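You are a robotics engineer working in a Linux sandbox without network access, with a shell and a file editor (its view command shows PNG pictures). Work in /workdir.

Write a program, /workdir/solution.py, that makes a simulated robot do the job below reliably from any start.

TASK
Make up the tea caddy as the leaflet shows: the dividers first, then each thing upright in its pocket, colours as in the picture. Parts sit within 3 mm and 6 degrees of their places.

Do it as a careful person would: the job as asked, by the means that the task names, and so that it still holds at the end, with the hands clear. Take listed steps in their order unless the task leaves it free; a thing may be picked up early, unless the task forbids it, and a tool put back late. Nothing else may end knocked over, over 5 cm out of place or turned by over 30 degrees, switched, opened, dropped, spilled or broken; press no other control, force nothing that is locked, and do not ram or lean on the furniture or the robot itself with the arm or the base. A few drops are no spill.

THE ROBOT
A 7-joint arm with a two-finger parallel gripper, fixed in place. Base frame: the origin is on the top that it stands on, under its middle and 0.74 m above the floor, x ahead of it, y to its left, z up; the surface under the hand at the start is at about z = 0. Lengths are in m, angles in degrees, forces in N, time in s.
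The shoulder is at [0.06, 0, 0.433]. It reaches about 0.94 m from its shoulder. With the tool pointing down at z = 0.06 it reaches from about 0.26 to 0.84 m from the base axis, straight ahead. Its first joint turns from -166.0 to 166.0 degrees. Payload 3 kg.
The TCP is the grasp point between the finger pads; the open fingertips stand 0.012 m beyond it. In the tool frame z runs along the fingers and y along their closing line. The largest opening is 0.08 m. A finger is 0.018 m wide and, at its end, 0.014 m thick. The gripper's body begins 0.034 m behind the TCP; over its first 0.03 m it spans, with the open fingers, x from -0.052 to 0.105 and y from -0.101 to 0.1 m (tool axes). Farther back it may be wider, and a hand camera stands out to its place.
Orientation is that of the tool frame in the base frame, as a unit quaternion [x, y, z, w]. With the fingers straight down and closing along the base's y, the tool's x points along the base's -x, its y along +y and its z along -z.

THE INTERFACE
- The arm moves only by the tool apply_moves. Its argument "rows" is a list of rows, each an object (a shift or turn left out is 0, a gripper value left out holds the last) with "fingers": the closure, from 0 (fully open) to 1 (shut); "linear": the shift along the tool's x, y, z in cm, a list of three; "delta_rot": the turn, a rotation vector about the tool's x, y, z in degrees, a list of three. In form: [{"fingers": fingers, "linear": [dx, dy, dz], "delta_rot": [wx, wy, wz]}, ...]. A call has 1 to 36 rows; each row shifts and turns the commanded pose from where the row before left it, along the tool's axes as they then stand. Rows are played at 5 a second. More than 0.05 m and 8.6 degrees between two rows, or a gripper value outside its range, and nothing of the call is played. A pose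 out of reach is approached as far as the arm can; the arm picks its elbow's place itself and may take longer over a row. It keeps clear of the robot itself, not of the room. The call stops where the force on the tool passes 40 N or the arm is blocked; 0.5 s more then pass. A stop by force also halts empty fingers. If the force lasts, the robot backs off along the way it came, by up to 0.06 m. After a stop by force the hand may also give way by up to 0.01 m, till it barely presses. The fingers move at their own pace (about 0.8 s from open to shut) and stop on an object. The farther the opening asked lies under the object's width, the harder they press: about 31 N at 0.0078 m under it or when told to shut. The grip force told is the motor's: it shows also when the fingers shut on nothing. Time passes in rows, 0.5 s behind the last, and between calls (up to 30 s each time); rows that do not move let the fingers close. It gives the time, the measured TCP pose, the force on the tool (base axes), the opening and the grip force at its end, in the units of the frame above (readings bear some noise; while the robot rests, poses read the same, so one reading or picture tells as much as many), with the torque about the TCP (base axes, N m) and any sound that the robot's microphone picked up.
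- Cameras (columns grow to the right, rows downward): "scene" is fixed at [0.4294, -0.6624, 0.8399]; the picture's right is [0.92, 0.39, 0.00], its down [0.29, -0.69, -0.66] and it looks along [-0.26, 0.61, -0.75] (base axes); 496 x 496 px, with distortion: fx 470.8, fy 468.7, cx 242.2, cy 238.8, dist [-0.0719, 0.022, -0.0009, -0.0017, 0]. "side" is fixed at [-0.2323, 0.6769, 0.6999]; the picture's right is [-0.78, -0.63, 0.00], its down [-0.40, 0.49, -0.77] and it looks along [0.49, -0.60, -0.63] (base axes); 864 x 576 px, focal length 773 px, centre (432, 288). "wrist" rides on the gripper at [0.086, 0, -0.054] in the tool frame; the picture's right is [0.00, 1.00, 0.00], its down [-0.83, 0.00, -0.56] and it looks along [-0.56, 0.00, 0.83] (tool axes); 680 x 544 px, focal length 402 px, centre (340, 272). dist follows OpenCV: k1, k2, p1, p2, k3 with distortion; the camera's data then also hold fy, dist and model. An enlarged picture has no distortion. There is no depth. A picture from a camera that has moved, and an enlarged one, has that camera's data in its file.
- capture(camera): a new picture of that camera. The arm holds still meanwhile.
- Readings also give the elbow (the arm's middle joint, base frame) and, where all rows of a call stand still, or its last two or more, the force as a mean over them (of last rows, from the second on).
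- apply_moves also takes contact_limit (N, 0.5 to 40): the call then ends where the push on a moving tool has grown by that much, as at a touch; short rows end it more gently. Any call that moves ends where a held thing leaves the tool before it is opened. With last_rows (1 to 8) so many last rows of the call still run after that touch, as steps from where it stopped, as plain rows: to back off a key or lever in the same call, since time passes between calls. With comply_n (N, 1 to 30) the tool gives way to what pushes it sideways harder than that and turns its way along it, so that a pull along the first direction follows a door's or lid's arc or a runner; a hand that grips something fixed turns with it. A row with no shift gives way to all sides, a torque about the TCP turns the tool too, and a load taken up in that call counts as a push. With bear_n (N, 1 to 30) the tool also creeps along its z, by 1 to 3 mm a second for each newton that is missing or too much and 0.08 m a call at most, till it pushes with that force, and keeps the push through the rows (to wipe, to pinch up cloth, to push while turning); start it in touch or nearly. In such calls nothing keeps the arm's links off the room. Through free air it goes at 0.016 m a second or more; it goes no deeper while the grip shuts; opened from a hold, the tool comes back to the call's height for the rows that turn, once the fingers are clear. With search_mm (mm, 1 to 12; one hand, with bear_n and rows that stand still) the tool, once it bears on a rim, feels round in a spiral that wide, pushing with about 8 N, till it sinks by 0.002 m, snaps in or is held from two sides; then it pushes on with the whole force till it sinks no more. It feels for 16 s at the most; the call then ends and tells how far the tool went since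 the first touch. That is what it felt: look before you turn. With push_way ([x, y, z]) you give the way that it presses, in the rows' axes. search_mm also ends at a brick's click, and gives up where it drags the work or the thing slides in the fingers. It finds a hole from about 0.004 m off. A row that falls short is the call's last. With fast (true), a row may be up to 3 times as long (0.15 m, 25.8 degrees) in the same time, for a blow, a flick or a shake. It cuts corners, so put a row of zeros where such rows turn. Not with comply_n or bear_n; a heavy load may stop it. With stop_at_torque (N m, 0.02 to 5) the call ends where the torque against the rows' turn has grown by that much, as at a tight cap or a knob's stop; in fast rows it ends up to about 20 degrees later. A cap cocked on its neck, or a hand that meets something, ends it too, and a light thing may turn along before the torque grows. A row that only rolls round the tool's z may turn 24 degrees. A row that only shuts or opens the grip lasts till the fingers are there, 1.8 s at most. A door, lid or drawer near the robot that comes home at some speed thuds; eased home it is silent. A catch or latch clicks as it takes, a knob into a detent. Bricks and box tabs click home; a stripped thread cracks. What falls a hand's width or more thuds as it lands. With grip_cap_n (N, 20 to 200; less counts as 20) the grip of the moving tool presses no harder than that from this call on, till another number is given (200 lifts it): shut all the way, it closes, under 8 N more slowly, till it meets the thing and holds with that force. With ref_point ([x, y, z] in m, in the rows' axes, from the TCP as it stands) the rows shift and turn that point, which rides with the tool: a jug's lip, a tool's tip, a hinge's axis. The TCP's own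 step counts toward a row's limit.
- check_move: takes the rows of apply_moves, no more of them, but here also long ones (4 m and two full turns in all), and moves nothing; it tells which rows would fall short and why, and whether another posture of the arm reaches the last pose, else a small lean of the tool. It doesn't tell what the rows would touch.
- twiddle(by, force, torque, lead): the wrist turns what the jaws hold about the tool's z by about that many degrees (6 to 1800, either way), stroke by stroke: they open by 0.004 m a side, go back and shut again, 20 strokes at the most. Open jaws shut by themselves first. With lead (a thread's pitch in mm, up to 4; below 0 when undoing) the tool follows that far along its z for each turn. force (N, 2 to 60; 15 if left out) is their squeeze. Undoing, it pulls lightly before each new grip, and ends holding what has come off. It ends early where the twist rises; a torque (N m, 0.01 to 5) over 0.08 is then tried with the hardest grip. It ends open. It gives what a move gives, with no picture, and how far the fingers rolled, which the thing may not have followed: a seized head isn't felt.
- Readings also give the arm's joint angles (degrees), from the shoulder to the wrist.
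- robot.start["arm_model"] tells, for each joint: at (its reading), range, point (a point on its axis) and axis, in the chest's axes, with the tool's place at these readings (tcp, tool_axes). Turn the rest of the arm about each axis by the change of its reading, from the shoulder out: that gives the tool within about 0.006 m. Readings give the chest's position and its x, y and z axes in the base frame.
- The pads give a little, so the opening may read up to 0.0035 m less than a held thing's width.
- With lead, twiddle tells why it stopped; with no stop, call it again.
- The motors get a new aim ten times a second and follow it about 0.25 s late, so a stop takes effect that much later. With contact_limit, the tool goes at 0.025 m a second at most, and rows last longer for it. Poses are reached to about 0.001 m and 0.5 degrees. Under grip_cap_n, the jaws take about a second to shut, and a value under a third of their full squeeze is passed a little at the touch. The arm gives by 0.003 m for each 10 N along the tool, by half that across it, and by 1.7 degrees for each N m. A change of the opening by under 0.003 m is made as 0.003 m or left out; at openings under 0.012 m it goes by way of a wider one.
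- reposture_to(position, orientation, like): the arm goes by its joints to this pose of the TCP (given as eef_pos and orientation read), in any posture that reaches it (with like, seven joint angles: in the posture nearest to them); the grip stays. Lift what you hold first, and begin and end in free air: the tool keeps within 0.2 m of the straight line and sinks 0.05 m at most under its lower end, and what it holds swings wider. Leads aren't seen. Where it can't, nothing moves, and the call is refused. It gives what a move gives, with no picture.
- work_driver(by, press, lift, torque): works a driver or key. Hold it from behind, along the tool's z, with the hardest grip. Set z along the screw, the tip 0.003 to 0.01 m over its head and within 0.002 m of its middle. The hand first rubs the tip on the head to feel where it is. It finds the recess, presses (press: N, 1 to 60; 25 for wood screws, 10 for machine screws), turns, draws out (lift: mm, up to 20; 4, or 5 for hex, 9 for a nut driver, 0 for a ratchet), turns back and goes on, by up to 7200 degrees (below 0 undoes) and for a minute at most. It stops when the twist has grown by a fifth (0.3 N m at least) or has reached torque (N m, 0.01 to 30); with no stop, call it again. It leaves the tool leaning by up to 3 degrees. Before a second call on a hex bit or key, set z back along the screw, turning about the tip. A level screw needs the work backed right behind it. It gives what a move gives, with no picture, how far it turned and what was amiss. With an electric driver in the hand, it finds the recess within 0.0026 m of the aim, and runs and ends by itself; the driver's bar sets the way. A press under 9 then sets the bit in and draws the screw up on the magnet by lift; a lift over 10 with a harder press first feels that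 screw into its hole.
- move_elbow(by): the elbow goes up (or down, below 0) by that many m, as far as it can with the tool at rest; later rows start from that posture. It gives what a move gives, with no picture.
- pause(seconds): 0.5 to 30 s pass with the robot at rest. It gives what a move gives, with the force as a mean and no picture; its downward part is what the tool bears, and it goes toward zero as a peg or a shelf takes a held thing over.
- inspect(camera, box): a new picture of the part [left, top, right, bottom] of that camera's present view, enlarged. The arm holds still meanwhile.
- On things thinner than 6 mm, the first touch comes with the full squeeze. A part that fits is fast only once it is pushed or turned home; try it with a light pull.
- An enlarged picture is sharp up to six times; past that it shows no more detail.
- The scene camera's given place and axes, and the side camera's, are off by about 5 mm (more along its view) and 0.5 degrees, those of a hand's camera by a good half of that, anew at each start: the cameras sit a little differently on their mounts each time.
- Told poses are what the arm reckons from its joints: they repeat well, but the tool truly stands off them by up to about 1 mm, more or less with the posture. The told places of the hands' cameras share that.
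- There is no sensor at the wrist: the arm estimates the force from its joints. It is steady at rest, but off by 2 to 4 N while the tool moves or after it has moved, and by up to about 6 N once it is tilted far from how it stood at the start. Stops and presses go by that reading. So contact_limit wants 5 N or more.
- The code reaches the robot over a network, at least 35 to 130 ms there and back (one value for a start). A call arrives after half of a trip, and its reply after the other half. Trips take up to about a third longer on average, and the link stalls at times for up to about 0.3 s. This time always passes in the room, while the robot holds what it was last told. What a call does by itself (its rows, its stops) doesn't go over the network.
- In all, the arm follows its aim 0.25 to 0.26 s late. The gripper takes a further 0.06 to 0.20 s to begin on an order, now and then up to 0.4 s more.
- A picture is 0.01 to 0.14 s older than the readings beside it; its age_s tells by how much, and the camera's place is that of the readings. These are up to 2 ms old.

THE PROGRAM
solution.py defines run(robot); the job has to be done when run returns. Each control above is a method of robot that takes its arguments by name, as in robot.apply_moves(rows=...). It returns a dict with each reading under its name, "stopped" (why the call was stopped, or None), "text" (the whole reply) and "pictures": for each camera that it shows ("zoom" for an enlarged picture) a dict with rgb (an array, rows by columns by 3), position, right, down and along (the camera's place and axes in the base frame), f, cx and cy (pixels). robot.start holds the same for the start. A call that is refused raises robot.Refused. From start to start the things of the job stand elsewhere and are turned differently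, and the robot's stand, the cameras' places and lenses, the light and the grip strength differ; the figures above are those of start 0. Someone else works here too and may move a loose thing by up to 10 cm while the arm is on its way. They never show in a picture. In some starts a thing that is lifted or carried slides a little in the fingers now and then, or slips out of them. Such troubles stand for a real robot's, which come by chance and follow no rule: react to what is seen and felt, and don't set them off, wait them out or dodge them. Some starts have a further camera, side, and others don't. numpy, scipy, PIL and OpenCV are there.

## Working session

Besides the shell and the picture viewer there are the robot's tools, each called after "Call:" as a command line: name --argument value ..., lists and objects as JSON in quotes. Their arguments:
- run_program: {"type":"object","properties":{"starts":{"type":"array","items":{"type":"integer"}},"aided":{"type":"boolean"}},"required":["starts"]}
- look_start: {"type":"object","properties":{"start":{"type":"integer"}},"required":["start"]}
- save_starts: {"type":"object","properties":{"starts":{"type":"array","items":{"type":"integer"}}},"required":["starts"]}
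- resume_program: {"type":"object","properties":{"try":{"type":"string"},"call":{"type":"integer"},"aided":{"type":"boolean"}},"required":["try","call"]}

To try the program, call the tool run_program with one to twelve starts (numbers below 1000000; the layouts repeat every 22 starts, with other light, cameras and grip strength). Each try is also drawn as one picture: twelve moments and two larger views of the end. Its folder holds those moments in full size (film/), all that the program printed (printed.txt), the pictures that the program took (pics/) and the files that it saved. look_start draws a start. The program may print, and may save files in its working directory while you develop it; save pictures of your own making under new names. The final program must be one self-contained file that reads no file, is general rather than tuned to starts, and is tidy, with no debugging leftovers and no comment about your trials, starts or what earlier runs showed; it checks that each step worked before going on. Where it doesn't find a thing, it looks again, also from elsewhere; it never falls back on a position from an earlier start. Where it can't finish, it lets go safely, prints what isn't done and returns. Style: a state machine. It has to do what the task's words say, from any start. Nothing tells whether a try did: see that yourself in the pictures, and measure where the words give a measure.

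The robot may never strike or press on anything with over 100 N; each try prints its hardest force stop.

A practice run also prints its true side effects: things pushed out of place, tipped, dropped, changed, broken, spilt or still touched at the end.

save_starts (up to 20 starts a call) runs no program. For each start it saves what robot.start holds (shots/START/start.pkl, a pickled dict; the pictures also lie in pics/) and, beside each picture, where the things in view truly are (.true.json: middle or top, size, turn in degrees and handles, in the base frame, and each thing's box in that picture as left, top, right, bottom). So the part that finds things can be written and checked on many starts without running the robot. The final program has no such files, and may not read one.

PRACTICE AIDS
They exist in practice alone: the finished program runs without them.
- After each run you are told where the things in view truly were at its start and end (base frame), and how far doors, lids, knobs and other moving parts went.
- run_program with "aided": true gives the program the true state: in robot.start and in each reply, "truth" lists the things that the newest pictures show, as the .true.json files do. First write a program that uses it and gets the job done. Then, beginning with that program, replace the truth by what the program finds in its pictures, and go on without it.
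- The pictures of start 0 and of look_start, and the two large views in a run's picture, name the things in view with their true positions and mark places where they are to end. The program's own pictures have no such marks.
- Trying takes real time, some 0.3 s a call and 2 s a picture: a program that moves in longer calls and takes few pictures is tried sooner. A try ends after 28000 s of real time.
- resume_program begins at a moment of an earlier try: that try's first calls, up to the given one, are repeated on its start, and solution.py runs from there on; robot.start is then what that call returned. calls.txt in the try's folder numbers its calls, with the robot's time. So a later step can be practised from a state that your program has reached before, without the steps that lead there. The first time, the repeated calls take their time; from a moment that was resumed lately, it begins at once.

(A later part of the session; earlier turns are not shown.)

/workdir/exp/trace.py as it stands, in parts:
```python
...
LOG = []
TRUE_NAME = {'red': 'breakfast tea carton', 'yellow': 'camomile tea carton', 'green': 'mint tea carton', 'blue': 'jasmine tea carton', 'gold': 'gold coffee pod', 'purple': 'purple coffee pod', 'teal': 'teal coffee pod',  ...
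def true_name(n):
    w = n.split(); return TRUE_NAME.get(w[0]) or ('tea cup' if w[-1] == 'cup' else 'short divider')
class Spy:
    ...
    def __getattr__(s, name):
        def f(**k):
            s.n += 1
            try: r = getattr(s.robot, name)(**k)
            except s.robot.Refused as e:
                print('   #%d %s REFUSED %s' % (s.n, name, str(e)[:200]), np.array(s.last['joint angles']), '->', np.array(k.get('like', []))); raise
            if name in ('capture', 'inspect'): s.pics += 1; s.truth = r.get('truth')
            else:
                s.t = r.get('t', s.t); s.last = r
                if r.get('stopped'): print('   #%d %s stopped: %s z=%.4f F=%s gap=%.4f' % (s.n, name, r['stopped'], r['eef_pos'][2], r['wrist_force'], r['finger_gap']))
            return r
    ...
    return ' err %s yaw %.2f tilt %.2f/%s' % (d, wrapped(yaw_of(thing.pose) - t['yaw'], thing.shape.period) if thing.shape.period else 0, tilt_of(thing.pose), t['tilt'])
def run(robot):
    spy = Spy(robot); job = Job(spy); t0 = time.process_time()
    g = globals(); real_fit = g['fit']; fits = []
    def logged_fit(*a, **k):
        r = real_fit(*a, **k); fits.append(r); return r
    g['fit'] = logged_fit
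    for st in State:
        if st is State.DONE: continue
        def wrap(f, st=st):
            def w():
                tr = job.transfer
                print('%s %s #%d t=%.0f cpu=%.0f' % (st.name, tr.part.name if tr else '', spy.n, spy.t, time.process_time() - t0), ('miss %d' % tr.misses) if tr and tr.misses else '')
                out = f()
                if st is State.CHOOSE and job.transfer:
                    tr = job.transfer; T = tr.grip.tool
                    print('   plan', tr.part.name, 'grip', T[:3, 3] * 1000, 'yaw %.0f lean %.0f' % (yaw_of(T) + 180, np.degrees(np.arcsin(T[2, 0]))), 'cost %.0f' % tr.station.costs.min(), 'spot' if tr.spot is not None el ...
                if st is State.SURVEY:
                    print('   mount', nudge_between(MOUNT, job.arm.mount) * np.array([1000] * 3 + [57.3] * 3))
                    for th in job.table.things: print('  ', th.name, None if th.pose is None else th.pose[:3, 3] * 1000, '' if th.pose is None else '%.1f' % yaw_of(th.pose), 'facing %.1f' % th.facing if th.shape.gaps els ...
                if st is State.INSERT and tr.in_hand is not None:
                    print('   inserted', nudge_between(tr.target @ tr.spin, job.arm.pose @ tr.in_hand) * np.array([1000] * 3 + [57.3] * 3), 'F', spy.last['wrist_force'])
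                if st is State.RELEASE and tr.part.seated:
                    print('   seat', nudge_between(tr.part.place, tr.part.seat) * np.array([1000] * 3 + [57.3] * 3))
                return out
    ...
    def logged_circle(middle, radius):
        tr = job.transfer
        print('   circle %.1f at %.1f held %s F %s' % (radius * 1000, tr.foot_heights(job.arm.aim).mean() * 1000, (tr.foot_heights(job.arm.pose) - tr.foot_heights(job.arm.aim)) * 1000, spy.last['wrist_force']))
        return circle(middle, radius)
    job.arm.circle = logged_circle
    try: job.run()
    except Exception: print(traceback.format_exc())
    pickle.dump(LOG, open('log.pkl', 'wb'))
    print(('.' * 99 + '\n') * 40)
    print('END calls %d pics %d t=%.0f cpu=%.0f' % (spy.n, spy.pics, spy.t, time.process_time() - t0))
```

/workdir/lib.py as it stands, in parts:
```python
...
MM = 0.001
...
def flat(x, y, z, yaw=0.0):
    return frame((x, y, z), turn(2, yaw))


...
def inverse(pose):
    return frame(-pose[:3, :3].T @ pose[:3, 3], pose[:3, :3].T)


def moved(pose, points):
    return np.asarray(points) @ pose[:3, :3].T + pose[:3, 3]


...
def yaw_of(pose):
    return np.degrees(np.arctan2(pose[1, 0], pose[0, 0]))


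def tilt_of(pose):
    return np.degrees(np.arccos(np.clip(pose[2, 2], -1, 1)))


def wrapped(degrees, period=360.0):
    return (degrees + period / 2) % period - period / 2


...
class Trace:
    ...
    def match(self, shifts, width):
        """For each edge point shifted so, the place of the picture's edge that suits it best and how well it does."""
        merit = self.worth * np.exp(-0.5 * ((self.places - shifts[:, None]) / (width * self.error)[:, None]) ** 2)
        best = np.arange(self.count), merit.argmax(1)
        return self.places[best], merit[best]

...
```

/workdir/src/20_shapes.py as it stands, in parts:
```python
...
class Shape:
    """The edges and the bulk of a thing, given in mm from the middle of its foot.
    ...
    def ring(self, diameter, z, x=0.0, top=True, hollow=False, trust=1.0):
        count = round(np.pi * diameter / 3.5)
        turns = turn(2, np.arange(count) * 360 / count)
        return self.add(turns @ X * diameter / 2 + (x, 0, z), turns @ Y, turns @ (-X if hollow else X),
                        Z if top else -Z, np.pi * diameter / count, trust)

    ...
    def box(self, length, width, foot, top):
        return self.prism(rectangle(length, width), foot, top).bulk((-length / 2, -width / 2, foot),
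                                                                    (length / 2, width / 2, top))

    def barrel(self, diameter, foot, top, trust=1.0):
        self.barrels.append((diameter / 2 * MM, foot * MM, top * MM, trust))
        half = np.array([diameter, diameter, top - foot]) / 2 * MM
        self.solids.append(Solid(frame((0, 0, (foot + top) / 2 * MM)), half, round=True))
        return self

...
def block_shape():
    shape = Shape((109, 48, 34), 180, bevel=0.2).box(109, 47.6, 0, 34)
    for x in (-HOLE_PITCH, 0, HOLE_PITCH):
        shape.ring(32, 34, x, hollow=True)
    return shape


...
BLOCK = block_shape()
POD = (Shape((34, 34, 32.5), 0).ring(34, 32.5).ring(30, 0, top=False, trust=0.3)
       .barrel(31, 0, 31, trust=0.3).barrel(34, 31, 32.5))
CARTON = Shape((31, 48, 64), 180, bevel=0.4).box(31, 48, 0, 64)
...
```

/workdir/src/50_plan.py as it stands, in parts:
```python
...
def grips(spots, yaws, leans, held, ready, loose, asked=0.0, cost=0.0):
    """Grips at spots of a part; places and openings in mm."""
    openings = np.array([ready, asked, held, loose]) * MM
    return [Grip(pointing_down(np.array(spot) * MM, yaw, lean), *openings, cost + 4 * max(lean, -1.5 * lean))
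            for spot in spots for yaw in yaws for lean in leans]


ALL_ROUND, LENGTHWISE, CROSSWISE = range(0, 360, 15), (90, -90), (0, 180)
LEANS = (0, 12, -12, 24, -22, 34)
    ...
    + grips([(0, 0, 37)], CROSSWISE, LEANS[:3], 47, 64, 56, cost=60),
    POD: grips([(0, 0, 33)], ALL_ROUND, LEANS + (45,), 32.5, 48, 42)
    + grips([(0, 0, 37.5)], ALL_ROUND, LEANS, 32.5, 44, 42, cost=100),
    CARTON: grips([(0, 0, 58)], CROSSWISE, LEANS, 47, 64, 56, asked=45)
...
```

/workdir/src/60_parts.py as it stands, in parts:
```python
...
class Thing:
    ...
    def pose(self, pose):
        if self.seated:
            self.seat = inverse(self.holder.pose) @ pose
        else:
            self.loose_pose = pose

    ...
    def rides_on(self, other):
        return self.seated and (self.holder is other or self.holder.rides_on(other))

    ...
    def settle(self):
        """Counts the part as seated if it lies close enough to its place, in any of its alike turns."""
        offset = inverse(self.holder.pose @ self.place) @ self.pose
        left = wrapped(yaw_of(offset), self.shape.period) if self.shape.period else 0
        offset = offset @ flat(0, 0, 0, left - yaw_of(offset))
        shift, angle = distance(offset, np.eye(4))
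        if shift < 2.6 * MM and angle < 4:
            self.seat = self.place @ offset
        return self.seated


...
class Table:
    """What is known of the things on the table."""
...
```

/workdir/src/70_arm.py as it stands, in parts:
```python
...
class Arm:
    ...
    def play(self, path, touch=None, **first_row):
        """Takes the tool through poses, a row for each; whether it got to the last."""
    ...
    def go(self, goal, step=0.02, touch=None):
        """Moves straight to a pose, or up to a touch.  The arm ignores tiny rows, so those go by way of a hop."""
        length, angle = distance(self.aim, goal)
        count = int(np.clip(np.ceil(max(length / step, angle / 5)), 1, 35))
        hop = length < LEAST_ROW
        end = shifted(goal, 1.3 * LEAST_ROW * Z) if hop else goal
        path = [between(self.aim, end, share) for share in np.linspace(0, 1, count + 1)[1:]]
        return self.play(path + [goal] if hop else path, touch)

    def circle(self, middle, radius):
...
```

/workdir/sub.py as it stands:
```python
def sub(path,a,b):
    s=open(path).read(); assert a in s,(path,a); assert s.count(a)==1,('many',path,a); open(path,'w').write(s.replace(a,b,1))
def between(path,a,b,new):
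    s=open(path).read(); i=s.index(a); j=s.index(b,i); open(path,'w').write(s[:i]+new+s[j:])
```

```bash
cd /workdir; python3 - <<'EOF'
from sub import *
p='src/20_shapes.py'
sub(p,'''Shape((109, 48, 34), 180, bevel=0.2).box(109, 47.6, 0, 34)''','''Shape((109.6, 48, 34), 180, bevel=0.2).box(109.6, 48, 0, 34)''')
sub(p,'shape.ring(32, 34, x','shape.ring(32.2, 34, x')
sub(p,'''POD = (Shape((34, 34, 32.5), 0).ring(34, 32.5).ring(30, 0, top=False, trust=0.3)
       .barrel(31, 0, 31, trust=0.3).barrel(34, 31, 32.5))''','''POD = (Shape((34, 34, 32), 0).ring(33.7, 32).ring(30, 0, top=False, trust=0.3)
       .barrel(31, 0, 30.5, trust=0.3).barrel(33.7, 30.5, 32))''')
p='src/50_plan.py'
sub(p,'''    POD: grips([(0, 0, 33)], ALL_ROUND, LEANS + (45,), 32.5, 48, 42)
    + grips([(0, 0, 37.5)], ALL_ROUND, LEANS, 32.5, 44, 42, cost=100),''','''    POD: grips([(0, 0, 32.2)], ALL_ROUND, LEANS + (45,), 31.5, 48, 42)
    + grips([(0, 0, 36.7)], ALL_ROUND, LEANS, 31.5, 44, 42, cost=100),''')
p='src/70_arm.py'
sub(p,'''        return self.play(path + [goal] if hop else path, touch)
''','''        start, way = self.aim, (goal - self.aim)[:3, 3]
        arrived = self.play(path + [goal] if hop else path, touch)
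        if self.stopped and not hop:
            self.aim = between(start, goal, (self.pose - start)[:3, 3] @ way / length ** 2)
        return arrived
''')
p='src/60_parts.py'
sub(p,'''        if self.seated:
            self.seat = inverse(self.holder.pose) @ pose
''','''        if self.seated:
            seat = inverse(self.holder.pose) @ pose
            self.seat = flat(*seat[:2, 3], self.place[2, 3], yaw_of(seat))
''')
between(p,'''        offset = offset @ flat(0, 0, 0, left''','''        return self.seated''','''        if np.hypot(*offset[:2, 3]) < 2.3 * MM and abs(offset[2, 3]) < 3 * MM and max(abs(left), tilt_of(offset)) < 4:
            self.seat = self.place @ flat(*offset[:2, 3], 0, left)
''')
p='exp/trace.py'
sub(p,'''print('   #%d %s stopped: %s z=%.4f F=%s gap=%.4f' % (s.n, name, r['stopped'], ''','''print('   #%d %s stopped: %s z=%.4f F=%s gap=%.4f' % (s.n, name, r['stopped'].replace('the force on the tool changed by as much as was asked', 'touch').split('; the commanded pose now lies')[0], ''')
sub(p,'''    print(('.' * 99''','''    if spy.truth: print('FINAL', verdict([(t['name'], t['centre'], t['yaw'], t['tilt']) for t in spy.truth]))
    print(('.' * 99''')
sub(p,'''def run(robot):''','''def verdict(things):
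    cad = [t for t in things if t[0] == 'tea caddy']
    if not cad: return 'no caddy'
    C = flat(cad[0][1][0], cad[0][1][1], cad[0][1][2] - 0.016, cad[0][2]); T = Table(); out = []; worst = 0
    def nominal(p): return C if p is T.caddy else nominal(p.holder) @ p.place
    for p in T.parts:
        P = nominal(p); mid = moved(P, p.shape.size * Z / 2)
        c = [t for t in things if t[0] == true_name(p.name)]
        if not c: out.append(p.name + ' unseen'); continue
        t = min(c, key=lambda t: np.linalg.norm(t[1] - mid)); e = np.linalg.norm(t[1] - mid) * 1000
        a = abs(wrapped(t[2] - yaw_of(P), p.shape.period)) if p.shape.period else 0
        worst = max(worst, e)
        if e > 2.8 or a > 4 or t[3] > 3: out.append('%s %.1f mm %.0f deg tilt %s' % (p.name, e, a, t[3]))
    return ('BAD ' + '; '.join(out) if out else 'OK') + ' worst %.1f' % worst
def run(robot):''')
EOF
cat > summ.py <<'EOF'
# usage: python3 summ.py runs/019*   -> anomalies of traced runs
import sys,re
def vec(s): return [float(x) for x in s.split()]
for d in sys.argv[1:]:
    print('==',d); state=''; last=None; refused=0; circ=[]
    for l in open(d+'/printed.txt'):
        l=l.rstrip()
        if not l or l.startswith('...'): continue
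        if re.match(r'[A-Z]{4,} ',l) and not l.startswith(('END','FINAL')):
            if circ: print('  ',state,'circles',' '.join(circ)); circ=[]
            state=l.split(' t=')[0]
            if l.startswith('GRASP'): last=None
            if l.startswith(('FIND','SLIDE')): print('  ',l)
            continue
        m=re.match(r'\s+p(\d+) held sup \[(.*?)\] gap (\S+) d \[(.*?)\](.*)',l)
        if m:
            s,dv=vec(m[2]),vec(m[4])
            if max(s)<0.45 or (last and max(abs(a-b) for a,b in zip(dv,last))>0.6) or (not last and max(map(abs,dv))>1.6): print('  ',state,'|',re.sub(r'\s+',' ',l)[:150], 'was',last)
            last=dv; continue
        m=re.match(r'\s+p(\d+) (.*?) sup \[(.*?)\] len (\d+) moved \[(.*?)\]',l)
        if m:
            if (max(vec(m[3]))<0.48 and not (m[2]=='sugar pot' and 'lid' in state)) or max(map(abs,vec(m[5])))>2.2: print('  ',state,'|',re.sub(r'\s+',' ',l)[:140])
            continue
        if 'REFUSED' in l: refused+=1; continue
        if 'circle' in l: w=l.split(); circ.append(w[1]+'@'+w[3]); continue
        if 'stopped' in l and l.startswith('   #'):
            if not state.startswith('INSERT') or 'touch' not in l: print('  ',state,'|',l.strip()[:170])
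            continue
        if l.startswith('   plan'):
            if 'spot' in l or float(l.split('cost')[1].split()[0])>700: print('  ',l.strip())
            continue
        if l.startswith('   seat') or l.startswith('   inserted') or l.startswith('   mount'): continue
        if l.startswith('   ') and state.startswith('SURVEY'):
            if 'None' in l: print('  ',l.strip())
            continue
        print('  ',l[:200] if l.startswith(('END','FINAL','The','Not')) else state+' > '+l[:200], 'refused %d'%refused if l.startswith('END') else '')
EOF
python3 summ.py runs/018*; ./build.sh exp/trace.py
```

```text
== runs/018_start8
   GRASP long divider #30 |  p12 held sup [0.69 0.81] gap 4.2 d [ 1.36 -0.21 1.36 -0.38 1.61 0.01] err [ 0.51 -0.48 -2.97] yaw 0.06 tilt 1.57/0 was [0.83, -0.31, 0.02, -0.19, 0.15, 0.05]
   ALIGN long divider #41 |  p13 held sup [0.53 0.84] gap 3.9 d [ 1.66 -0.19 3.19 -0.59 2.02 -0. ] err [ 0.74 -1.02 -3.02] yaw -0.33 tilt 0.46/2 was [1.36, -0.21, 1.36, -0.38, 1.61, 0.01]
   INSERT long divider #45 | #50 apply_moves stopped: stopped in row 8: the force on the tool changed by as much as was asked; the commanded pose now lies on the row's line, as far along as the tool 
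   INSERT long divider #45 circles 1.2@6.2 1.8@6.2 2.4@5.6 3.0@5.0
   INSERT left divider #86 | #91 apply_moves stopped: stopped in row 11: the force on the tool changed by as much as was asked; the commanded pose now lies on the row's line, as far along as the tool
   ALIGN right divider #110 |  p38 held sup [0.62 0.93] gap 3.9 d [ 0.21 -0.22 1.68 -0.38 -1.63 -0.04] err [ 0.29 0.65 -0.79] yaw 0.13 tilt 1.77/2 was [0.55, -0.18, -0.23, -0.39, -0.17, 0.0]
   INSERT right divider #114 | #119 apply_moves stopped: stopped in row 11: the force on the tool changed by as much as was asked; the commanded pose now lies on the row's line, as far along as the too
   INSERT pod block #142 | #147 apply_moves stopped: stopped in row 12: the force on the tool changed by as much as was asked; the commanded pose now lies on the row's line, as far along as the too
   RELEASE purple pod #176 |  p62 purple pod sup [0.78 0.96] len 81 moved [-0.4 -0.29 -2.72 0. ] err [-0.4 0.79 -1.75] yaw 0.00 tilt 0.08/0
   RELEASE purple pod #176 > purple pod: not in its place 
   INSERT purple pod #199 | #204 apply_moves stopped: stopped in row 8: the force on the tool changed by as much as was asked; the commanded pose now lies on the row's line, as far along as the tool
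   GRASP gold pod #213 |  p76 held sup [0.38 0.35] gap 30.8 d [-0.57 -0.52 -0.4 0.3 -0.12 0.07] err [-0.31 1.25 -1.33] yaw 0.00 tilt 0.02/0 was None
   INSERT gold pod #225 | #230 apply_moves stopped: stopped in row 8: the force on the tool changed by as much as was asked; the commanded pose now lies on the row's line, as far along as the tool
   INSERT teal pod #256 | #261 apply_moves stopped: stopped in row 9: the force on the tool changed by as much as was asked; the commanded pose now lies on the row's line, as far along as the tool
   RELEASE teal pod #261 |  p92 teal pod sup [0.69 0.86] len 84 moved [-0.42 -0.5 -2.87 -0. ] err [-0.21 1.29 -2. ] yaw 0.00 tilt 0.14/0
   RELEASE teal pod #261 > teal pod: not in its place 
   INSERT teal pod #284 | #289 apply_moves stopped: stopped in row 8: the force on the tool changed by as much as was asked; the commanded pose now lies on the row's line, as far along as the tool
   INSERT red carton #312 | #317 apply_moves stopped: stopped in row 11: the force on the tool changed by as much as was asked; the commanded pose now lies on the row's line, as far along as the too
   INSERT yellow carton #339 | #344 apply_moves stopped: stopped in row 11: the force on the tool changed by as much as was asked; the commanded pose now lies on the row's line, as far along as the too
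   INSERT blue carton #367 | #372 apply_moves stopped: stopped in row 11: the force on the tool changed by as much as was asked; the commanded pose now lies on the row's line, as far along as the too
   INSERT green carton #393 | #398 apply_moves stopped: stopped in row 11: the force on the tool changed by as much as was asked; the commanded pose now lies on the row's line, as far along as the too
   INSERT sugar pot #421 | #426 apply_moves stopped: stopped in row 12: the force on the tool changed by as much as was asked; the commanded pose now lies on the row's line, as far along as the too
   INSERT lid #449 | #454 apply_moves stopped: stopped in row 4: the force on the tool changed by as much as was asked; the commanded pose now lies on the row's line, as far along as the tool
   INSERT left cup #476 | #481 apply_moves stopped: stopped in row 11: the force on the tool changed by as much as was asked; the commanded pose now lies on the row's line, as far along as the too
   APPROACH right cup #484 |  p174 right cup sup [0.04 0.1 ] len 417 moved [0. 0. 0. 0.] err [46.44 31.92 -0.52] yaw 0.00 tilt 0.08/0
   APPROACH right cup #484 > right cup: not where it was 
   FIND  #492 t=626 cpu=74
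   INSERT right cup #519 | #524 apply_moves stopped: stopped in row 11: the force on the tool changed by as much as was asked; the commanded pose now lies on the row's line, as far along as the too
   The tea caddy is made up. 
   END calls 532 pics 187 t=677 cpu=80 refused 2
```

Call:
run_program --starts '[0,2,6,7]' --aided true

```text
start 0: the program ran to its end; ended at 622 s after 456 calls; force stops 0; side effects: none; picture: runs/019_start0/film.png
truly, at the start (base frame, m): tea caddy middle [0.282, 0.048, 0.016], turned -87.0 degrees; long divider middle [0.39, 0.355, 0.015], turned -90.0 degrees; sugar pot lid middle [0.31, 0.285, 0.018], turned -90.0 degrees; short divider middle [0.34, 0.42, 0.015], turned -90.0 degrees; short divider middle [0.29, 0.42, 0.015], turned -90.0 degrees; purple coffee pod middle [0.375, -0.364, 0.02], turned 89.0 degrees; gold coffee pod middle [0.102, -0.414, 0.016], turned -68.0 degrees; teal coffee pod middle [0.134, -0.297, 0.016], turned -96.0 degrees; sugar pot middle [0.21, 0.285, 0.024], turned -90.0 degrees; pod block middle [0.21, 0.417, 0.021], turned -90.0 degrees; tea cup middle [0.269, -0.15, 0.035], turned -18.0 degrees; tea cup middle [0.273, -0.26, 0.035], turned -90.0 degrees; mint tea carton middle [0.276, -0.336, 0.036], turned 84.0 degrees; breakfast tea carton middle [0.188, -0.327, 0.036], turned -164.0 degrees; camomile tea carton middle [0.37, -0.159, 0.036], turned -90.0 degrees; jasmine tea carton middle [0.37, -0.223, 0.036], turned -90.0 degrees
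truly, at the end (base frame, m): tea caddy middle [0.282, 0.048, 0.016], turned -87.0 degrees; long divider middle [0.29, 0.048, 0.021], turned -87.0 degrees; sugar pot lid middle [0.256, 0.046, 0.057], turned 93.0 degrees; short divider middle [0.28, 0.106, 0.021], turned 3.0 degrees; short divider middle [0.286, -0.01, 0.021], turned 3.0 degrees; purple coffee pod middle [0.316, 0.049, 0.044], turned 91.0 degrees; gold coffee pod middle [0.316, 0.086, 0.044], turned -126.0 degrees; teal coffee pod middle [0.319, 0.014, 0.044], turned -4.0 degrees; sugar pot middle [0.256, 0.046, 0.03], turned -87.0 degrees; pod block middle [0.317, 0.049, 0.027], turned -87.0 degrees; tea cup middle [0.251, 0.139, 0.041], turned -16.0 degrees; tea cup middle [0.259, -0.046, 0.041], turned 138.0 degrees; mint tea carton middle [0.321, -0.026, 0.042], turned 93.0 degrees; breakfast tea carton middle [0.312, 0.159, 0.042], turned -87.0 degrees; camomile tea carton middle [0.313, 0.127, 0.042], turned -87.0 degrees; jasmine tea carton middle [0.322, -0.059, 0.042], turned -87.0 degrees
..............................................................
...................................................................................................
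...................................................................................................
...................................................................................................
...................................................................................................
...................................................................................................
...................................................................................................
...................................................................................................
...................................................................................................
...................................................................................................
...................................................................................................
...................................................................................................
...................................................................................................
...................................................................................................
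...................................................................................................
...................................................................................................
...................................................................................................
...................................................................................................
...................................................................................................
...................................................................................................
...................................................................................................
...................................................................................................
...................................................................................................
...................................................................................................
...................................................................................................

END calls 456 pics 159 t=622 cpu=71

start 2: the program ran to its end; ended at 907 s after 658 calls; force stops 0; side effects: none; picture: runs/019_start2/film.png
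truly, at the start (base frame, m): tea caddy middle [0.241, 0.161, 0.016], turned -88.0 degrees; long divider middle [0.386, 0.471, 0.015], turned -87.0 degrees; sugar pot lid middle [0.31, 0.388, 0.018], turned -111.0 degrees; short divider middle [0.333, 0.533, 0.015], turned -87.0 degrees; short divider middle [0.283, 0.531, 0.015], turned -87.0 degrees; purple coffee pod middle [0.11, -0.192, 0.016], turned 124.0 degrees; gold coffee pod middle [0.186, -0.216, 0.02], turned -30.0 degrees; teal coffee pod middle [0.257, -0.264, 0.02], turned -141.0 degrees; sugar pot middle [0.21, 0.392, 0.024], turned -87.0 degrees; pod block middle [0.203, 0.524, 0.021], turned -87.0 degrees; tea cup middle [0.282, -0.047, 0.035], turned 20.0 degrees; tea cup middle [0.298, -0.173, 0.035], turned 9.0 degrees; mint tea carton middle [0.321, -0.244, 0.036], turned 0.0 degrees; breakfast tea carton middle [0.37, -0.187, 0.036], turned -90.0 degrees; camomile tea carton middle [0.37, -0.059, 0.036], turned -90.0 degrees; jasmine tea carton middle [0.37, -0.123, 0.036], turned -90.0 degrees
truly, at the end (base frame, m): tea caddy middle [0.262, 0.161, 0.016], turned -89.0 degrees; long divider middle [0.269, 0.162, 0.021], turned -89.0 degrees; sugar pot lid middle [0.235, 0.159, 0.057], turned 92.0 degrees; short divider middle [0.26, 0.219, 0.021], turned 2.0 degrees; short divider middle [0.263, 0.104, 0.021], turned 2.0 degrees; purple coffee pod middle [0.296, 0.163, 0.044], turned 5.0 degrees; gold coffee pod middle [0.296, 0.199, 0.044], turned 77.0 degrees; teal coffee pod middle [0.257, -0.264, 0.02], turned -141.0 degrees; sugar pot middle [0.235, 0.16, 0.03], turned -88.0 degrees; pod block middle [0.296, 0.163, 0.027], turned 91.0 degrees; tea cup middle [0.227, 0.253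, 0.041], turned 144.0 degrees; tea cup middle [0.236, 0.067, 0.041], turned -94.0 degrees; mint tea carton middle [0.298, 0.087, 0.042], turned -89.0 degrees; breakfast tea carton middle [0.301, 0.272, 0.049], turned -89.0 degrees; camomile tea carton middle [0.294, 0.239, 0.042], turned 91.0 degrees; jasmine tea carton middle [0.299, 0.054, 0.042], turned -88.0 degrees
..............................................................
...................................................................................................
...................................................................................................
...................................................................................................
...................................................................................................
...................................................................................................
...................................................................................................
...................................................................................................
...................................................................................................
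...................................................................................................
...................................................................................................
...................................................................................................
...................................................................................................
...................................................................................................
...................................................................................................
...................................................................................................
...................................................................................................
...................................................................................................
...................................................................................................
...................................................................................................
...................................................................................................
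...................................................................................................
...................................................................................................
...................................................................................................
...................................................................................................

END calls 658 pics 219 t=906 cpu=95

start 6: the program ran to its end; ended at 1087 s after 821 calls; force stops 0; side effects: none; picture: runs/019_start6/film.png
truly, at the start (base frame, m): tea caddy middle [0.261, -0.252, 0.016], turned -92.0 degrees; long divider middle [0.39, 0.055, 0.015], turned -90.0 degrees; sugar pot lid middle [0.31, -0.015, 0.018], turned -90.0 degrees; short divider middle [0.34, 0.12, 0.015], turned -90.0 degrees; short divider middle [0.29, 0.12, 0.015], turned -90.0 degrees; purple coffee pod middle [0.19, -0.555, 0.02], turned -90.0 degrees; gold coffee pod middle [0.19, -0.655, 0.02], turned -90.0 degrees; teal coffee pod middle [0.118, -0.678, 0.016], turned 148.0 degrees; sugar pot middle [0.21, -0.015, 0.024], turned -90.0 degrees; pod block middle [0.21, 0.117, 0.021], turned -90.0 degrees; tea cup middle [0.229, -0.449, 0.035], turned 92.0 degrees; tea cup middle [0.273, -0.56, 0.035], turned -90.0 degrees; mint tea carton middle [0.347, -0.644, 0.036], turned 22.0 degrees; breakfast tea carton middle [0.257, -0.629, 0.036], turned 69.0 degrees; camomile tea carton middle [0.37, -0.459, 0.036], turned -90.0 degrees; jasmine tea carton middle [0.37, -0.523, 0.036], turned -90.0 degrees
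truly, at the end (base frame, m): tea caddy middle [0.266, -0.247, 0.016], turned -91.0 degrees; long divider middle [0.273, -0.247, 0.021], turned -91.0 degrees; sugar pot lid middle [0.238, -0.246, 0.057], turned 88.0 degrees; short divider middle [0.266, -0.189, 0.021], turned -1.0 degrees; short divider middle [0.264, -0.305, 0.021], turned -1.0 degrees; purple coffee pod middle [0.298, -0.246, 0.044], turned 12.0 degrees; gold coffee pod middle [0.301, -0.211, 0.044], turned -104.0 degrees; teal coffee pod middle [0.299, -0.282, 0.05], turned -92.0 degrees; sugar pot middle [0.238, -0.246, 0.03], turned 88.0 degrees; pod block middle [0.299, -0.247, 0.027], turned 89.0 degrees; tea cup middle [0.201, -0.556, 0.035], turned 138.0 degrees; tea cup middle [0.276, -0.558, 0.035], turned -89.0 degrees; mint tea carton middle [0.299, -0.324, 0.042], turned 88.0 degrees; breakfast tea carton middle [0.303, -0.139, 0.042], turned 89.0 degrees; camomile tea carton middle [0.302, -0.17, 0.042], turned -91.0 degrees; jasmine tea carton middle [0.298, -0.356, 0.042], turned -91.0 degrees
............................................................
...................................................................................................
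...................................................................................................
...................................................................................................
...................................................................................................
...................................................................................................
...................................................................................................
...................................................................................................
...................................................................................................
...................................................................................................
...................................................................................................
...................................................................................................
...................................................................................................
...................................................................................................
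...................................................................................................
...................................................................................................
...................................................................................................
...................................................................................................
...................................................................................................
...................................................................................................
...................................................................................................
...................................................................................................
...................................................................................................
...................................................................................................
...................................................................................................

END calls 821 pics 283 t=1087 cpu=108

start 7: the program ran to its end; ended at 734 s after 540 calls; force stops 0; side effects: none; picture: runs/019_start7/film.png
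truly, at the start (base frame, m): tea caddy middle [0.284, 0.155, 0.016], turned -92.0 degrees; long divider middle [0.39, 0.455, 0.015], turned -90.0 degrees; sugar pot lid middle [0.31, 0.385, 0.018], turned -90.0 degrees; short divider middle [0.34, 0.52, 0.015], turned -90.0 degrees; short divider middle [0.29, 0.52, 0.015], turned -90.0 degrees; purple coffee pod middle [0.11, -0.262, 0.016], turned 129.0 degrees; gold coffee pod middle [0.317, -0.251, 0.02], turned 66.0 degrees; teal coffee pod middle [0.111, -0.169, 0.016], turned 44.0 degrees; sugar pot middle [0.21, 0.385, 0.024], turned -90.0 degrees; pod block middle [0.21, 0.517, 0.021], turned -90.0 degrees; tea cup middle [0.255, -0.066, 0.035], turned -175.0 degrees; tea cup middle [0.273, -0.16, 0.035], turned -90.0 degrees; mint tea carton middle [0.385, -0.257, 0.036], turned 31.0 degrees; breakfast tea carton middle [0.248, -0.244, 0.036], turned -98.0 degrees; camomile tea carton middle [0.37, -0.059, 0.036], turned -90.0 degrees; jasmine tea carton middle [0.37, -0.123, 0.036], turned -90.0 degrees
truly, at the end (base frame, m): tea caddy middle [0.284, 0.156, 0.016], turned -92.0 degrees; long divider middle [0.291, 0.156, 0.021], turned -92.0 degrees; sugar pot lid middle [0.258, 0.157, 0.057], turned -92.0 degrees; short divider middle [0.282, 0.098, 0.021], turned -2.0 degrees; short divider middle [0.286, 0.213, 0.021], turned -2.0 degrees; purple coffee pod middle [0.319, 0.154, 0.044], turned -128.0 degrees; gold coffee pod middle [0.321, 0.189, 0.044], turned -146.0 degrees; teal coffee pod middle [0.318, 0.119, 0.044], turned 13.0 degrees; sugar pot middle [0.258, 0.157, 0.03], turned -92.0 degrees; pod block middle [0.319, 0.154, 0.027], turned -92.0 degrees; tea cup middle [0.26, 0.25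, 0.041], turned -27.0 degrees; tea cup middle [0.253, 0.064, 0.041], turned 163.0 degrees; mint tea carton middle [0.316, 0.078, 0.042], turned -92.0 degrees; breakfast tea carton middle [0.323, 0.263, 0.042], turned -92.0 degrees; camomile tea carton middle [0.321, 0.23, 0.042], turned -92.0 degrees; jasmine tea carton middle [0.315, 0.047, 0.042], turned -92.0 degrees
..............................................................
...................................................................................................
...................................................................................................
...................................................................................................
...................................................................................................
...................................................................................................
...................................................................................................
...................................................................................................
...................................................................................................
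...................................................................................................
...................................................................................................
...................................................................................................
...................................................................................................
...................................................................................................
...................................................................................................
...................................................................................................
...................................................................................................
...................................................................................................
...................................................................................................
...................................................................................................
...................................................................................................
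...................................................................................................
...................................................................................................
...................................................................................................
...................................................................................................

END calls 540 pics 188 t=734 cpu=79
```

```bash
cd /workdir; python3 summ.py runs/019*
```

```text
== runs/019_start0
   GRASP purple pod #149 |  p52 held sup [0.26 0.3 ] gap 32.0 d [-0.6 -0.14 -0.16 -0.13 -0.1 0.05] err [ 1.79 1.31 -0.64] yaw 0.00 tilt 0.09/0 was None
   GRASP purple pod #149 |  p53 held sup [0.28 0.36] gap 32.0 d [-0.62 -0.13 -0.16 -0.16 -0.11 0.05] err [ 2.01 1.34 -1.51] yaw 0.00 tilt 0.15/0 was [-0.6, -0.14, -0.16, -0.13, -0.1, 0.05]
   ALIGN purple pod #159 |  p54 held sup [0.27 0.34] gap 32.0 d [-0.61 -0.1 -0.18 -0.16 -0.11 0.05] err [ 1.65 1.42 -0.85] yaw 0.00 tilt 0.24/0 was [-0.62, -0.13, -0.16, -0.16, -0.11, 0.05]
   ALIGN purple pod #159 |  p55 held sup [0.22 0.25] gap 32.0 d [-0.61 -0.09 -0.17 -0.16 -0.11 0.05] err [ 2.71 1.58 -0.82] yaw 0.00 tilt 0.23/0 was [-0.61, -0.1, -0.18, -0.16, -0.11, 0.05]
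   GRASP teal pod #209 |  p72 held sup [0.26 0.24] gap 32.0 d [-0.02 -0.22 -0.39 0.14 -0.17 0.12] err [ 0.66 0.97 -0.84] yaw 0.00 tilt 0.02/0 was None
   ALIGN yellow carton #274 |  p95 held sup [0.42 0.44] gap 47.3 d [-1.21 -0.06 -0.18 -0.21 -0.23 -0.1 ] err [ 0.16 0.61 -0.51] yaw -0.21 tilt 0.17/0 was [-1.12, -0.05, -0.16, -0.19, -0.19, -0.17]
   ALIGN green carton #333 |  p115 caddy sup [0.44 0.44] len 499 moved [-0.03 0.23 0.19 0.01] err [ 0.99 0.76 -0.83] yaw -0.07 tilt 0.06/0
   The tea caddy is made up. 
   FINAL OK worst 1.4 
   END calls 456 pics 159 t=622 cpu=71 refused 5
== runs/019_start2
   plan caddy grip [ 0. 64. 32.] yaw 360 lean 12 cost 132 spot
   SLIDE caddy #33 t=70 cpu=24
   SLIDE caddy #33 | #34 apply_moves stopped: stopped in row 8: touch z=0.0300 F=[3.4, -0.7, 0.5] gap=0.0089
   GRASP purple pod #171 |  p57 held sup [0.3 0.31] gap 32.0 d [ 0.49 0.11 -0.75 -0.15 0.01 0.28] err [-1.55 1.37 -1.21] yaw 0.00 tilt 0.36/0 was [0.51, 0.2, -0.72, -0.16, 0.01, 0.28]
   ALIGN purple pod #180 |  p58 held sup [0.19 0.26] gap 32.0 d [ 0.51 0.15 -0.72 -0.16 0.01 0.28] err [ 0.1 0.23 -1.42] yaw 0.00 tilt 0.33/0 was [0.49, 0.11, -0.75, -0.15, 0.01, 0.28]
   ALIGN purple pod #180 |  p59 held sup [0.2 0.24] gap 32.0 d [ 0.51 0.15 -0.71 -0.15 0.01 0.28] err [ 0.11 -0.46 -0.82] yaw 0.00 tilt 0.33/0 was [0.51, 0.15, -0.72, -0.16, 0.01, 0.28]
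   APPROACH teal pod #219 |  p74 teal pod sup [0.28 0.29] len 101 moved [0. 0. 0. 0.] err [-2.09 -0.03 -1.76] yaw 0.00 tilt 0.01/0
   APPROACH teal pod #219 > teal pod: not where it was 
   FIND  #227 t=323 cpu=43
   APPROACH teal pod #235 |  p78 teal pod sup [0.32 0.33] len 101 moved [0. 0. 0. 0.] err [-2.05 0.08 -1.11] yaw 0.00 tilt 0.01/0
   APPROACH teal pod #235 > teal pod: not where it was 
   FIND  #244 t=348 cpu=45
   APPROACH teal pod #252 |  p82 teal pod sup [0.31 0.3 ] len 101 moved [0. 0. 0. 0.] err [-2.14 0.32 -1.4 ] yaw 0.00 tilt 0.01/0
   APPROACH teal pod #252 > teal pod: not where it was 
   FIND  #261 t=372 cpu=47
   APPROACH teal pod #269 |  p86 teal pod sup [0.33 0.33] len 101 moved [0. 0. 0. 0.] err [-2.2 0.27 -1.51] yaw 0.00 tilt 0.01/0
   APPROACH teal pod #269 > teal pod: not where it was 
   FIND  #278 t=396 cpu=49
   APPROACH teal pod #286 |  p90 teal pod sup [0.27 0.28] len 101 moved [0. 0. 0. 0.] err [-2.18 0.09 -1.58] yaw 0.00 tilt 0.01/0
   APPROACH teal pod #286 > teal pod: not where it was 
   FIND  #295 t=420 cpu=51
   APPROACH teal pod #303 |  p94 teal pod sup [0.31 0.31] len 101 moved [0. 0. 0. 0.] err [-1.9 0.33 -1.19] yaw 0.00 tilt 0.01/0
   APPROACH teal pod #303 > teal pod: not where it was 
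   ALIGN red carton #328 |  p101 caddy sup [0.4 0.52] len 503 moved [-3.95 -0.04 -0.28 0.09] err [-4.92 0.45 -1.46] yaw 0.52 tilt 0.04/0
   INSERT red carton #334 |  p116 held sup [0.24 0.46] gap 30.6 d [ 6.84 -2.89 0.47 2.83 7.77 1.08] err [ -0.32 -1.08 -12.89] yaw 0.25 tilt 8.62/23 was [-1.17, -0.01, 0.13, -0.12, -0.16, 0.07]
   INSERT red carton #334 circles 1.2@19.8 1.8@19.8 2.4@19.2 3.0@18.6 1.2@15.3 1.8@15.3 2.4@14.7 3.0@14.1 1.2@10.9 1.8@10.9 2.4@10.3 3.0@9.7
   ALIGN red carton #368 |  p117 caddy sup [0.55 0.55] len 867 moved [ 3.06 -0.06 0.34 0.01] err [-1.09 0.57 -1.33] yaw 0.48 tilt 0.02/0
   ALIGN red carton #368 |  p118 caddy sup [0.29 0.29] len 357 moved [0. 0. 0. 0.] err [-1.09 0.57 -1.33] yaw 0.48 tilt 0.02/0
   INSERT red carton #372 circles 1.2@11.9 1.8@11.9 1.2@2.8 1.8@2.8 2.4@2.2 3.0@1.6
   ALIGN yellow carton #411 |  p135 caddy sup [0.46 0.47] len 469 moved [-0.1 0.51 0.16 0.08] err [-1.5 1.44 -0.71] yaw 0.56 tilt 0.08/0
   plan green carton grip [ 0.  0. 65.] yaw 90 lean -0 cost 249 spot
   ALIGN green carton #495 |  p165 held sup [0.7 0.83] gap 47.4 d [-1.51 0.34 0.45 -0.46 -0.6 -0.18] err [-0.78 -0.47 -1.31] yaw 0.58 tilt 0.89/0 was [-0.98, 0.24, 0.45, -0.28, 0.18, -0.11]
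   ALIGN left cup #578 |  p195 caddy sup [0.47 0.58] len 315 moved [-7.34 0. -0.8 0.15] err [-8.93 0.22 -2.3 ] yaw 0.57 tilt 0.01/0
   ALIGN left cup #578 |  p196 caddy sup [0.29 0.32] len 382 moved [0. 0. 0. 0.] err [-8.93 0.22 -2.3 ] yaw 0.57 tilt 0.01/0
   RELEASE left cup #589 |  p199 caddy sup [0.25 0.38] len 801 moved [0. 0. 0. 0.] err [-8.93 0.22 -2.3 ] yaw 0.57 tilt 0.01/0
   ALIGN right cup #607 |  p205 caddy sup [0.24 0.4 ] len 273 moved [0. 0. 0. 0.] err [-8.93 0.22 -2.3 ] yaw 0.57 tilt 0.01/0
   FIND right cup #608 t=836 cpu=82
   FIND right cup #608 |  p210 held sup [0.4 0.54] gap 55.8 d [-2.67 -0.11 -3.39 0. -2.89 0.16] err [ 1.37 -0.26 1.97] yaw 0.00 tilt 43.32/46 was [-0.61, -0.11, 0.24, 0.09, -0.43, 0.16]
   ALIGN right cup #641 |  p215 held sup [0.2 0.47] gap 55.8 d [-1.3 0.13 0.32 -0.08 -1.21 0.18] err [-1.15 -0.15 0.64] yaw 0.00 tilt 1.81/2 was [-2.81, 0.12, -3.44, -0.19, -2.93, 0.19]
   ALIGN right cup #641 |  p215 caddy sup [0.39 0.4 ] len 180 moved [0. 0. 0. 0.] err [-2.76 0.53 -1.7 ] yaw 0.57 tilt 0.04/0
   Not in place: teal pod 
   FINAL BAD teal pod 392.9 mm 0 deg tilt 0; red carton 9.5 mm 0 deg tilt 48; left cup 6.1 mm 0 deg tilt 0 worst 392.9 
   END calls 658 pics 219 t=906 cpu=95 refused 9
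== runs/019_start6
   gold pod None
   teal pod None
   red carton None
   green carton None
   FIND  #23 t=30 cpu=21
   FIND  #53 t=88 cpu=25
   FIND  #83 t=126 cpu=27
   FIND  #113 t=163 cpu=30
   plan caddy grip [ 0. 64. 32.] yaw 360 lean -0 cost 37 spot
   SLIDE caddy #152 t=216 cpu=33
   SLIDE caddy #152 | #153 apply_moves stopped: stopped in row 3: touch z=0.0312 F=[3.9, -1.7, 1.4] gap=0.0090
   GRASP teal pod #329 |  p115 held sup [0.41 0.42] gap 32.3 d [-0.34 -0.01 0.26 -0.11 0.16 -0.24] err [ 1.6 0.82 -0.43] yaw 0.00 tilt 0.08/0 was None
   GRASP teal pod #329 |  p116 held sup [0.38 0.42] gap 32.3 d [-0.37 -0.02 0.26 -0.1 0.17 -0.24] err [ 1.33 1.17 -0.32] yaw 0.00 tilt 0.11/0 was [-0.34, -0.01, 0.26, -0.11, 0.16, -0.24]
   ALIGN teal pod #338 |  p117 held sup [0.54 0.71] gap 32.3 d [-2.02 0.21 0.98 -0.47 -0.07 -0.33] err [ 0.19 0.04 -1.41] yaw 0.00 tilt 0.74/1 was [-0.37, -0.02, 0.26, -0.1, 0.17, -0.24]
   ALIGN teal pod #338 |  p117 caddy sup [0.42 0.46] len 853 moved [ 0.02 0.96 -0.3 -0.06] err [ 0.17 1.67 -1.11] yaw 0.18 tilt 0.08/0
   ALIGN teal pod #338 |  p118 pod block sup [0.49 0.66] len 340 moved [ 0.26 3.38 -0.01 -0.1 ] err [ 0.68 4.2 -1.07] yaw 0.19 tilt 0.13/0
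   INSERT teal pod #344 |  p130 held sup [0.19 0.21] gap 32.2 d [ 2.33 -0.42 2.72 -0.23 7.89 -0.22] err [ 0.8 -2.97 -6.05] yaw 0.00 tilt 7.68/24 was [-2.03, 0.19, 0.97, -0.47, -0.07, -0.33]
   INSERT teal pod #344 circles 1.2@13.8 1.8@13.8 2.4@13.2 3.0@12.6 1.2@10.9 1.8@10.9 2.4@10.3 3.0@9.7
   ALIGN teal pod #371 |  p131 held sup [0.21 0.23] gap 32.2 d [ 2.37 -0.56 2.77 -0.17 7.9 -0.21] err [ 0.72 -2.91 -6.18] yaw 0.00 tilt 7.67/24 was [2.33, -0.42, 2.72, -0.23, 7.89, -0.22]
   ALIGN teal pod #371 |  p131 caddy sup [0.34 0.36] len 848 moved [0. 0. 0. 0.] err [-0.09 1.28 -1.08] yaw 0.27 tilt 0.09/0
   FIND teal pod #372 t=502 cpu=54 miss 1
   FIND teal pod #372 |  p132 held sup [0.21 0.34] gap 32.2 d [ 1.38 -0.84 3.93 0.17 6.34 -0.14] err [ 1.81 0.36 -7.98] yaw 0.00 tilt 28.33/46 was [2.37, -0.56, 2.77, -0.17, 7.9, -0.21]
   FIND teal pod #372 |  p133 held sup [0.26 0.27] gap 32.2 d [ 1.38 -0.95 3.94 0.24 6.34 -0.12] err [ 1.87 2.75 -7.74] yaw 0.00 tilt 19.35/37 was [1.38, -0.84, 3.93, 0.17, 6.34, -0.14]
   FIND teal pod #372 |  p134 held sup [0.2 0.26] gap 32.2 d [ 1.41 -0.92 3.96 0.18 6.34 -0.13] err [-0.25 -0.77 -8.19] yaw 0.00 tilt 19.27/37 was [1.38, -0.95, 3.94, 0.24, 6.34, -0.12]
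   FIND teal pod #372 |  p135 held sup [0.33 0.31] gap 32.2 d [ 1.37 -0.86 3.92 0.17 6.33 -0.14] err [ 2.04 1.1 -8.12] yaw 0.00 tilt 28.40/46 was [1.41, -0.92, 3.96, 0.18, 6.34, -0.13]
   ALIGN teal pod #388 |  p136 held sup [0.29 0.3 ] gap 32.2 d [ 1.36 -0.93 3.9 0.21 6.33 -0.13] err [ 1.67 -3.43 -6.83] yaw 0.00 tilt 0.03/18 was [1.37, -0.86, 3.92, 0.17, 6.33, -0.14]
   ALIGN teal pod #388 |  p137 held sup [0.16 0.2 ] gap 32.2 d [ 1.38 -0.84 3.93 0.19 6.34 -0.14] err [ 1.55 -3.43 -6.43] yaw 0.00 tilt 0.17/18 was [1.36, -0.93, 3.9, 0.21, 6.33, -0.13]
   ALIGN teal pod #388 |  p137 pod block sup [0.36 0.43] len 344 moved [0. 0. 0. 0.] err [ 0.47 0.26 -0.98] yaw 0.28 tilt 0.04/0
   INSERT teal pod #392 |  p145 held sup [0.14 0.22] gap 32.2 d [ 2.93 -0.1 4.27 -0.09 8.9 -0.21] err [ 2.83 -5.41 -8.11] yaw 0.00 tilt 2.31/30 was [1.38, -0.84, 3.93, 0.19, 6.34, -0.14]
   INSERT teal pod #392 circles 1.2@6.8 1.8@6.8 2.4@6.2 3.0@5.6
   ALIGN teal pod #412 |  p146 held sup [0.15 0.26] gap 32.2 d [ 5.87 -0.12 10.59 -0.13 13.37 -0.2 ] err [ 2.24 -3.22 -15.11] yaw 0.00 tilt 6.72/29 was [2.93, -0.1, 4.27, -0.09, 8.9, -0.21]
   ALIGN teal pod #412 |  p147 held sup [0.22 0.21] gap 32.2 d [ 5.87 -0.13 10.59 -0.14 13.37 -0.2 ] err [ 2.88 -4.19 -14.25] yaw 0.00 tilt 0.47/23 was [5.87, -0.12, 10.59, -0.13, 13.37, -0.2]
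   INSERT teal pod #416 circles 1.2@13.8 1.8@13.8 2.4@13.2 3.0@12.6
   RELEASE teal pod #434 |  p155 teal pod sup [0.19 0.33] len 81 moved [0. 0. 0. 0.] err [ 1.17 -4.46 -6.81] yaw 0.00 tilt 0.04/49
   RELEASE teal pod #434 > teal pod: not where it was put 
   FIND  #439 t=586 cpu=60
   FIND  #479 t=633 cpu=62
   ALIGN red carton #533 |  p187 caddy sup [0.34 0.51] len 777 moved [-0.23 5.23 -0.14 0.37] err [-0.05 0.79 -0.98] yaw -0.40 tilt 0.03/0
   ALIGN yellow carton #562 |  p198 held sup [0.33 0.34] gap 47.5 d [-0.24 0.03 0.19 -0.15 -0. 0.04] err [ 0.28 -0.28 -1.09] yaw -0.50 tilt 0.10/0 was [-0.35, 0.05, 0.22, -0.15, -0.03, 0.05]
   plan green carton grip [ 0.  0. 65.] yaw 90 lean -0 cost 197 spot
   ALIGN sugar pot #669 |  p238 caddy sup [0.35 0.35] len 488 moved [0. 0. 0. 0.] err [ 1.5 1.13 -0.75] yaw -0.28 tilt 0.22/0
   ALIGN left cup #723 |  p257 caddy sup [0.37 0.37] len 528 moved [0. 0. 0. 0.] err [ 0.19 1.83 -0.91] yaw -0.31 tilt 0.01/0
   FIND left cup #724 t=941 cpu=82
   FIND left cup #724 |  p259 held sup [0.42 0.6 ] gap 55.8 d [-2.03 -0.09 0.02 -0.05 -1.45 -0.06] err [ 0.45 1.03 -0.62] yaw 0.00 tilt 23.79/25 was [-0.28, 0.07, -0.37, -0.13, -0.1, -0.05]
   FIND left cup #724 |  p263 held sup [0.44 0.56] gap 55.2 d [-5.08 -0.05 -1.92 -0.13 -4.46 -0.08] err [1.65 1.18 0.26] yaw 0.00 tilt 29.35/32 was [-2.47, -0.07, -0.28, -0.06, -1.61, -0.07]
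   FIND left cup #773 t=1005 cpu=95
   FIND left cup #773 |  p271 held sup [0.3 0.56] gap 55.2 d [-7.27 0.06 -2.21 -0.13 -6.66 -0.07] err [1.38 0.33 0.45] yaw 0.00 tilt 27.36/30 was [-4.99, 0.3, -1.93, -0.36, -4.43, -0.08]
   FIND left cup #773 |  p282 held sup [0.34 0.63] gap 55.2 d [-11.61 0.18 -2.91 -0.25 -10.61 -0.09] err [1.45 0.51 0.79] yaw 0.00 tilt 23.26/25 was [-7.4, 0.18, -2.27, -0.29, -6.7, -0.07]
   RETIRE left cup #818 | #819 apply_moves stopped: stopped in row 34: touch z=0.0808 F=[0.0, -3.0, 3.7] gap=0.0552
   Not in place: teal pod, left cup, right cup 
   FINAL BAD purple pod 3.2 mm 0 deg tilt 0; teal pod 6.2 mm 0 deg tilt 49; left cup 407.6 mm 0 deg tilt 0; right cup 223.7 mm 0 deg tilt 0 worst 407.6 
   END calls 821 pics 283 t=1087 cpu=108 refused 10
== runs/019_start7
   right divider None  facing 0.0
   pod block None
   right cup None
   FIND  #23 t=32 cpu=23
   FIND  #42 t=79 cpu=25
   FIND  #61 t=103 cpu=27
   ALIGN long divider #87 |  p28 held sup [0.52 0.68] gap 4.0 d [ 0.27 0.17 1.35 -0.96 0.03 -0.21] err [ 0.72 -0.93 -0.43] yaw 0.41 tilt 0.52/0 was [0.24, 0.1, -0.43, -0.46, -0.07, -0.19]
   GRASP left divider #109 |  p38 held sup [0.72 0.85] gap 4.0 d [-0.45 0.36 2.12 -1.17 -0.61 -0.31] err [ 1.05 -1.19 -0.85] yaw 0.31 tilt 1.17/1 was [-0.12, -0.02, -0.03, -0.22, 0.03, -0.2]
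   INSERT left divider #124 circles 1.2@19.8 1.8@19.8 2.4@19.2 3.0@18.6
   ALIGN right divider #155 |  p52 held sup [0.68 0.86] gap 4.0 d [-0.36 0.15 0.59 -0.78 -1.41 -0.36] err [ 1.66 -0.96 -0.16] yaw 0.25 tilt 1.62/1 was [0.02, -0.07, -0.75, -0.18, 0.07, -0.13]
   APPROACH pod block #167 |  p57 pod block sup [0.75 0.77] len 608 moved [-1.6 -0.53 2.85 -0.02] err [ 0.99 -0.88 -1.16] yaw 0.15 tilt 0.07/0
   APPROACH purple pod #195 |  p68 purple pod sup [0.43 0.45] len 101 moved [ 0.19 -0. 0.55 0. ] err [ 2.33 -1.86 -1.02] yaw 0.00 tilt 0.02/0
   GRASP purple pod #201 |  p70 held sup [0.29 0.34] gap 32.0 d [-0.41 0.12 -0.09 -0.17 0.2 -0.2 ] err [ 2.12 -2.24 -0.76] yaw 0.00 tilt 0.04/0 was None
   GRASP purple pod #201 |  p71 held sup [0.34 0.41] gap 32.0 d [-0.44 0.06 -0.14 -0.17 0.18 -0.2 ] err [ 2.02 -1.59 -0.74] yaw 0.00 tilt 0.14/0 was [-0.41, 0.12, -0.09, -0.17, 0.2, -0.2]
   ALIGN purple pod #209 |  p73 held sup [0.38 0.38] gap 32.0 d [-0.4 0.16 -0.09 -0.2 0.18 -0.2 ] err [ 1.01 0.19 -1.23] yaw 0.00 tilt 0.21/0 was [-0.38, 0.09, -0.05, -0.19, 0.18, -0.2]
   plan teal pod grip [ 0.   0.  32.2] yaw 270 lean 45 cost 437 spot
   ALIGN teal pod #267 |  p92 held sup [0.16 0.77] gap 31.9 d [ 0.95 0.35 -0.48 -0.52 5.41 -0.47] err [ 1.59 -0.44 -0.32] yaw 0.00 tilt 5.37/6 was [-0.34, -0.06, 0.29, 0.03, 0.21, 0.01]
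   GRASP teal pod #286 |  p100 held sup [0.4 0.42] gap 32.0 d [-0.12 -0.22 -0.48 0.08 -0.06 0.08] err [-0.09 0.3 -0.62] yaw 0.00 tilt 0.19/1 was None
   GRASP teal pod #286 |  p101 held sup [0.21 0.28] gap 32.0 d [-0.14 -0.24 -0.49 0.11 -0.06 0.08] err [ 0.02 0.43 -0.53] yaw 0.00 tilt 0.20/1 was [-0.12, -0.22, -0.48, 0.08, -0.06, 0.08]
   GRASP yellow carton #342 |  p120 held sup [0.42 0.43] gap 47.2 d [-0.88 -0.35 -0.53 0.17 0.02 0.15] err [ 1.56 -0.28 -1.14] yaw -0.01 tilt 0.19/0 was None
   INSERT yellow carton #355 circles 1.2@19.8
   ALIGN sugar pot #441 |  p154 held sup [0.41 0.43] gap 74.1 d [ 0.19 -0.26 -0.15 0.08 -0.2 -0.05] err [ 0.12 -0.28 -1.49] yaw 0.03 tilt 0.09/0 was [0.06, -0.12, -0.18, 0.09, -0.26, -0.03]
   ALIGN lid #469 |  p163 held sup [0.68 0.75] gap 16.6 d [ 0.25 -0.24 0.85 -0.07 -0.07 -1.25] err [ 1.65 -0.77 -0.22] yaw 0.25 tilt 0.05/0 was [0.11, -0.2, 0.6, 0.05, -0.05, 0.2]
   The tea caddy is made up. 
   FINAL OK worst 1.6 
   END calls 540 pics 188 t=734 cpu=79 refused 8
```

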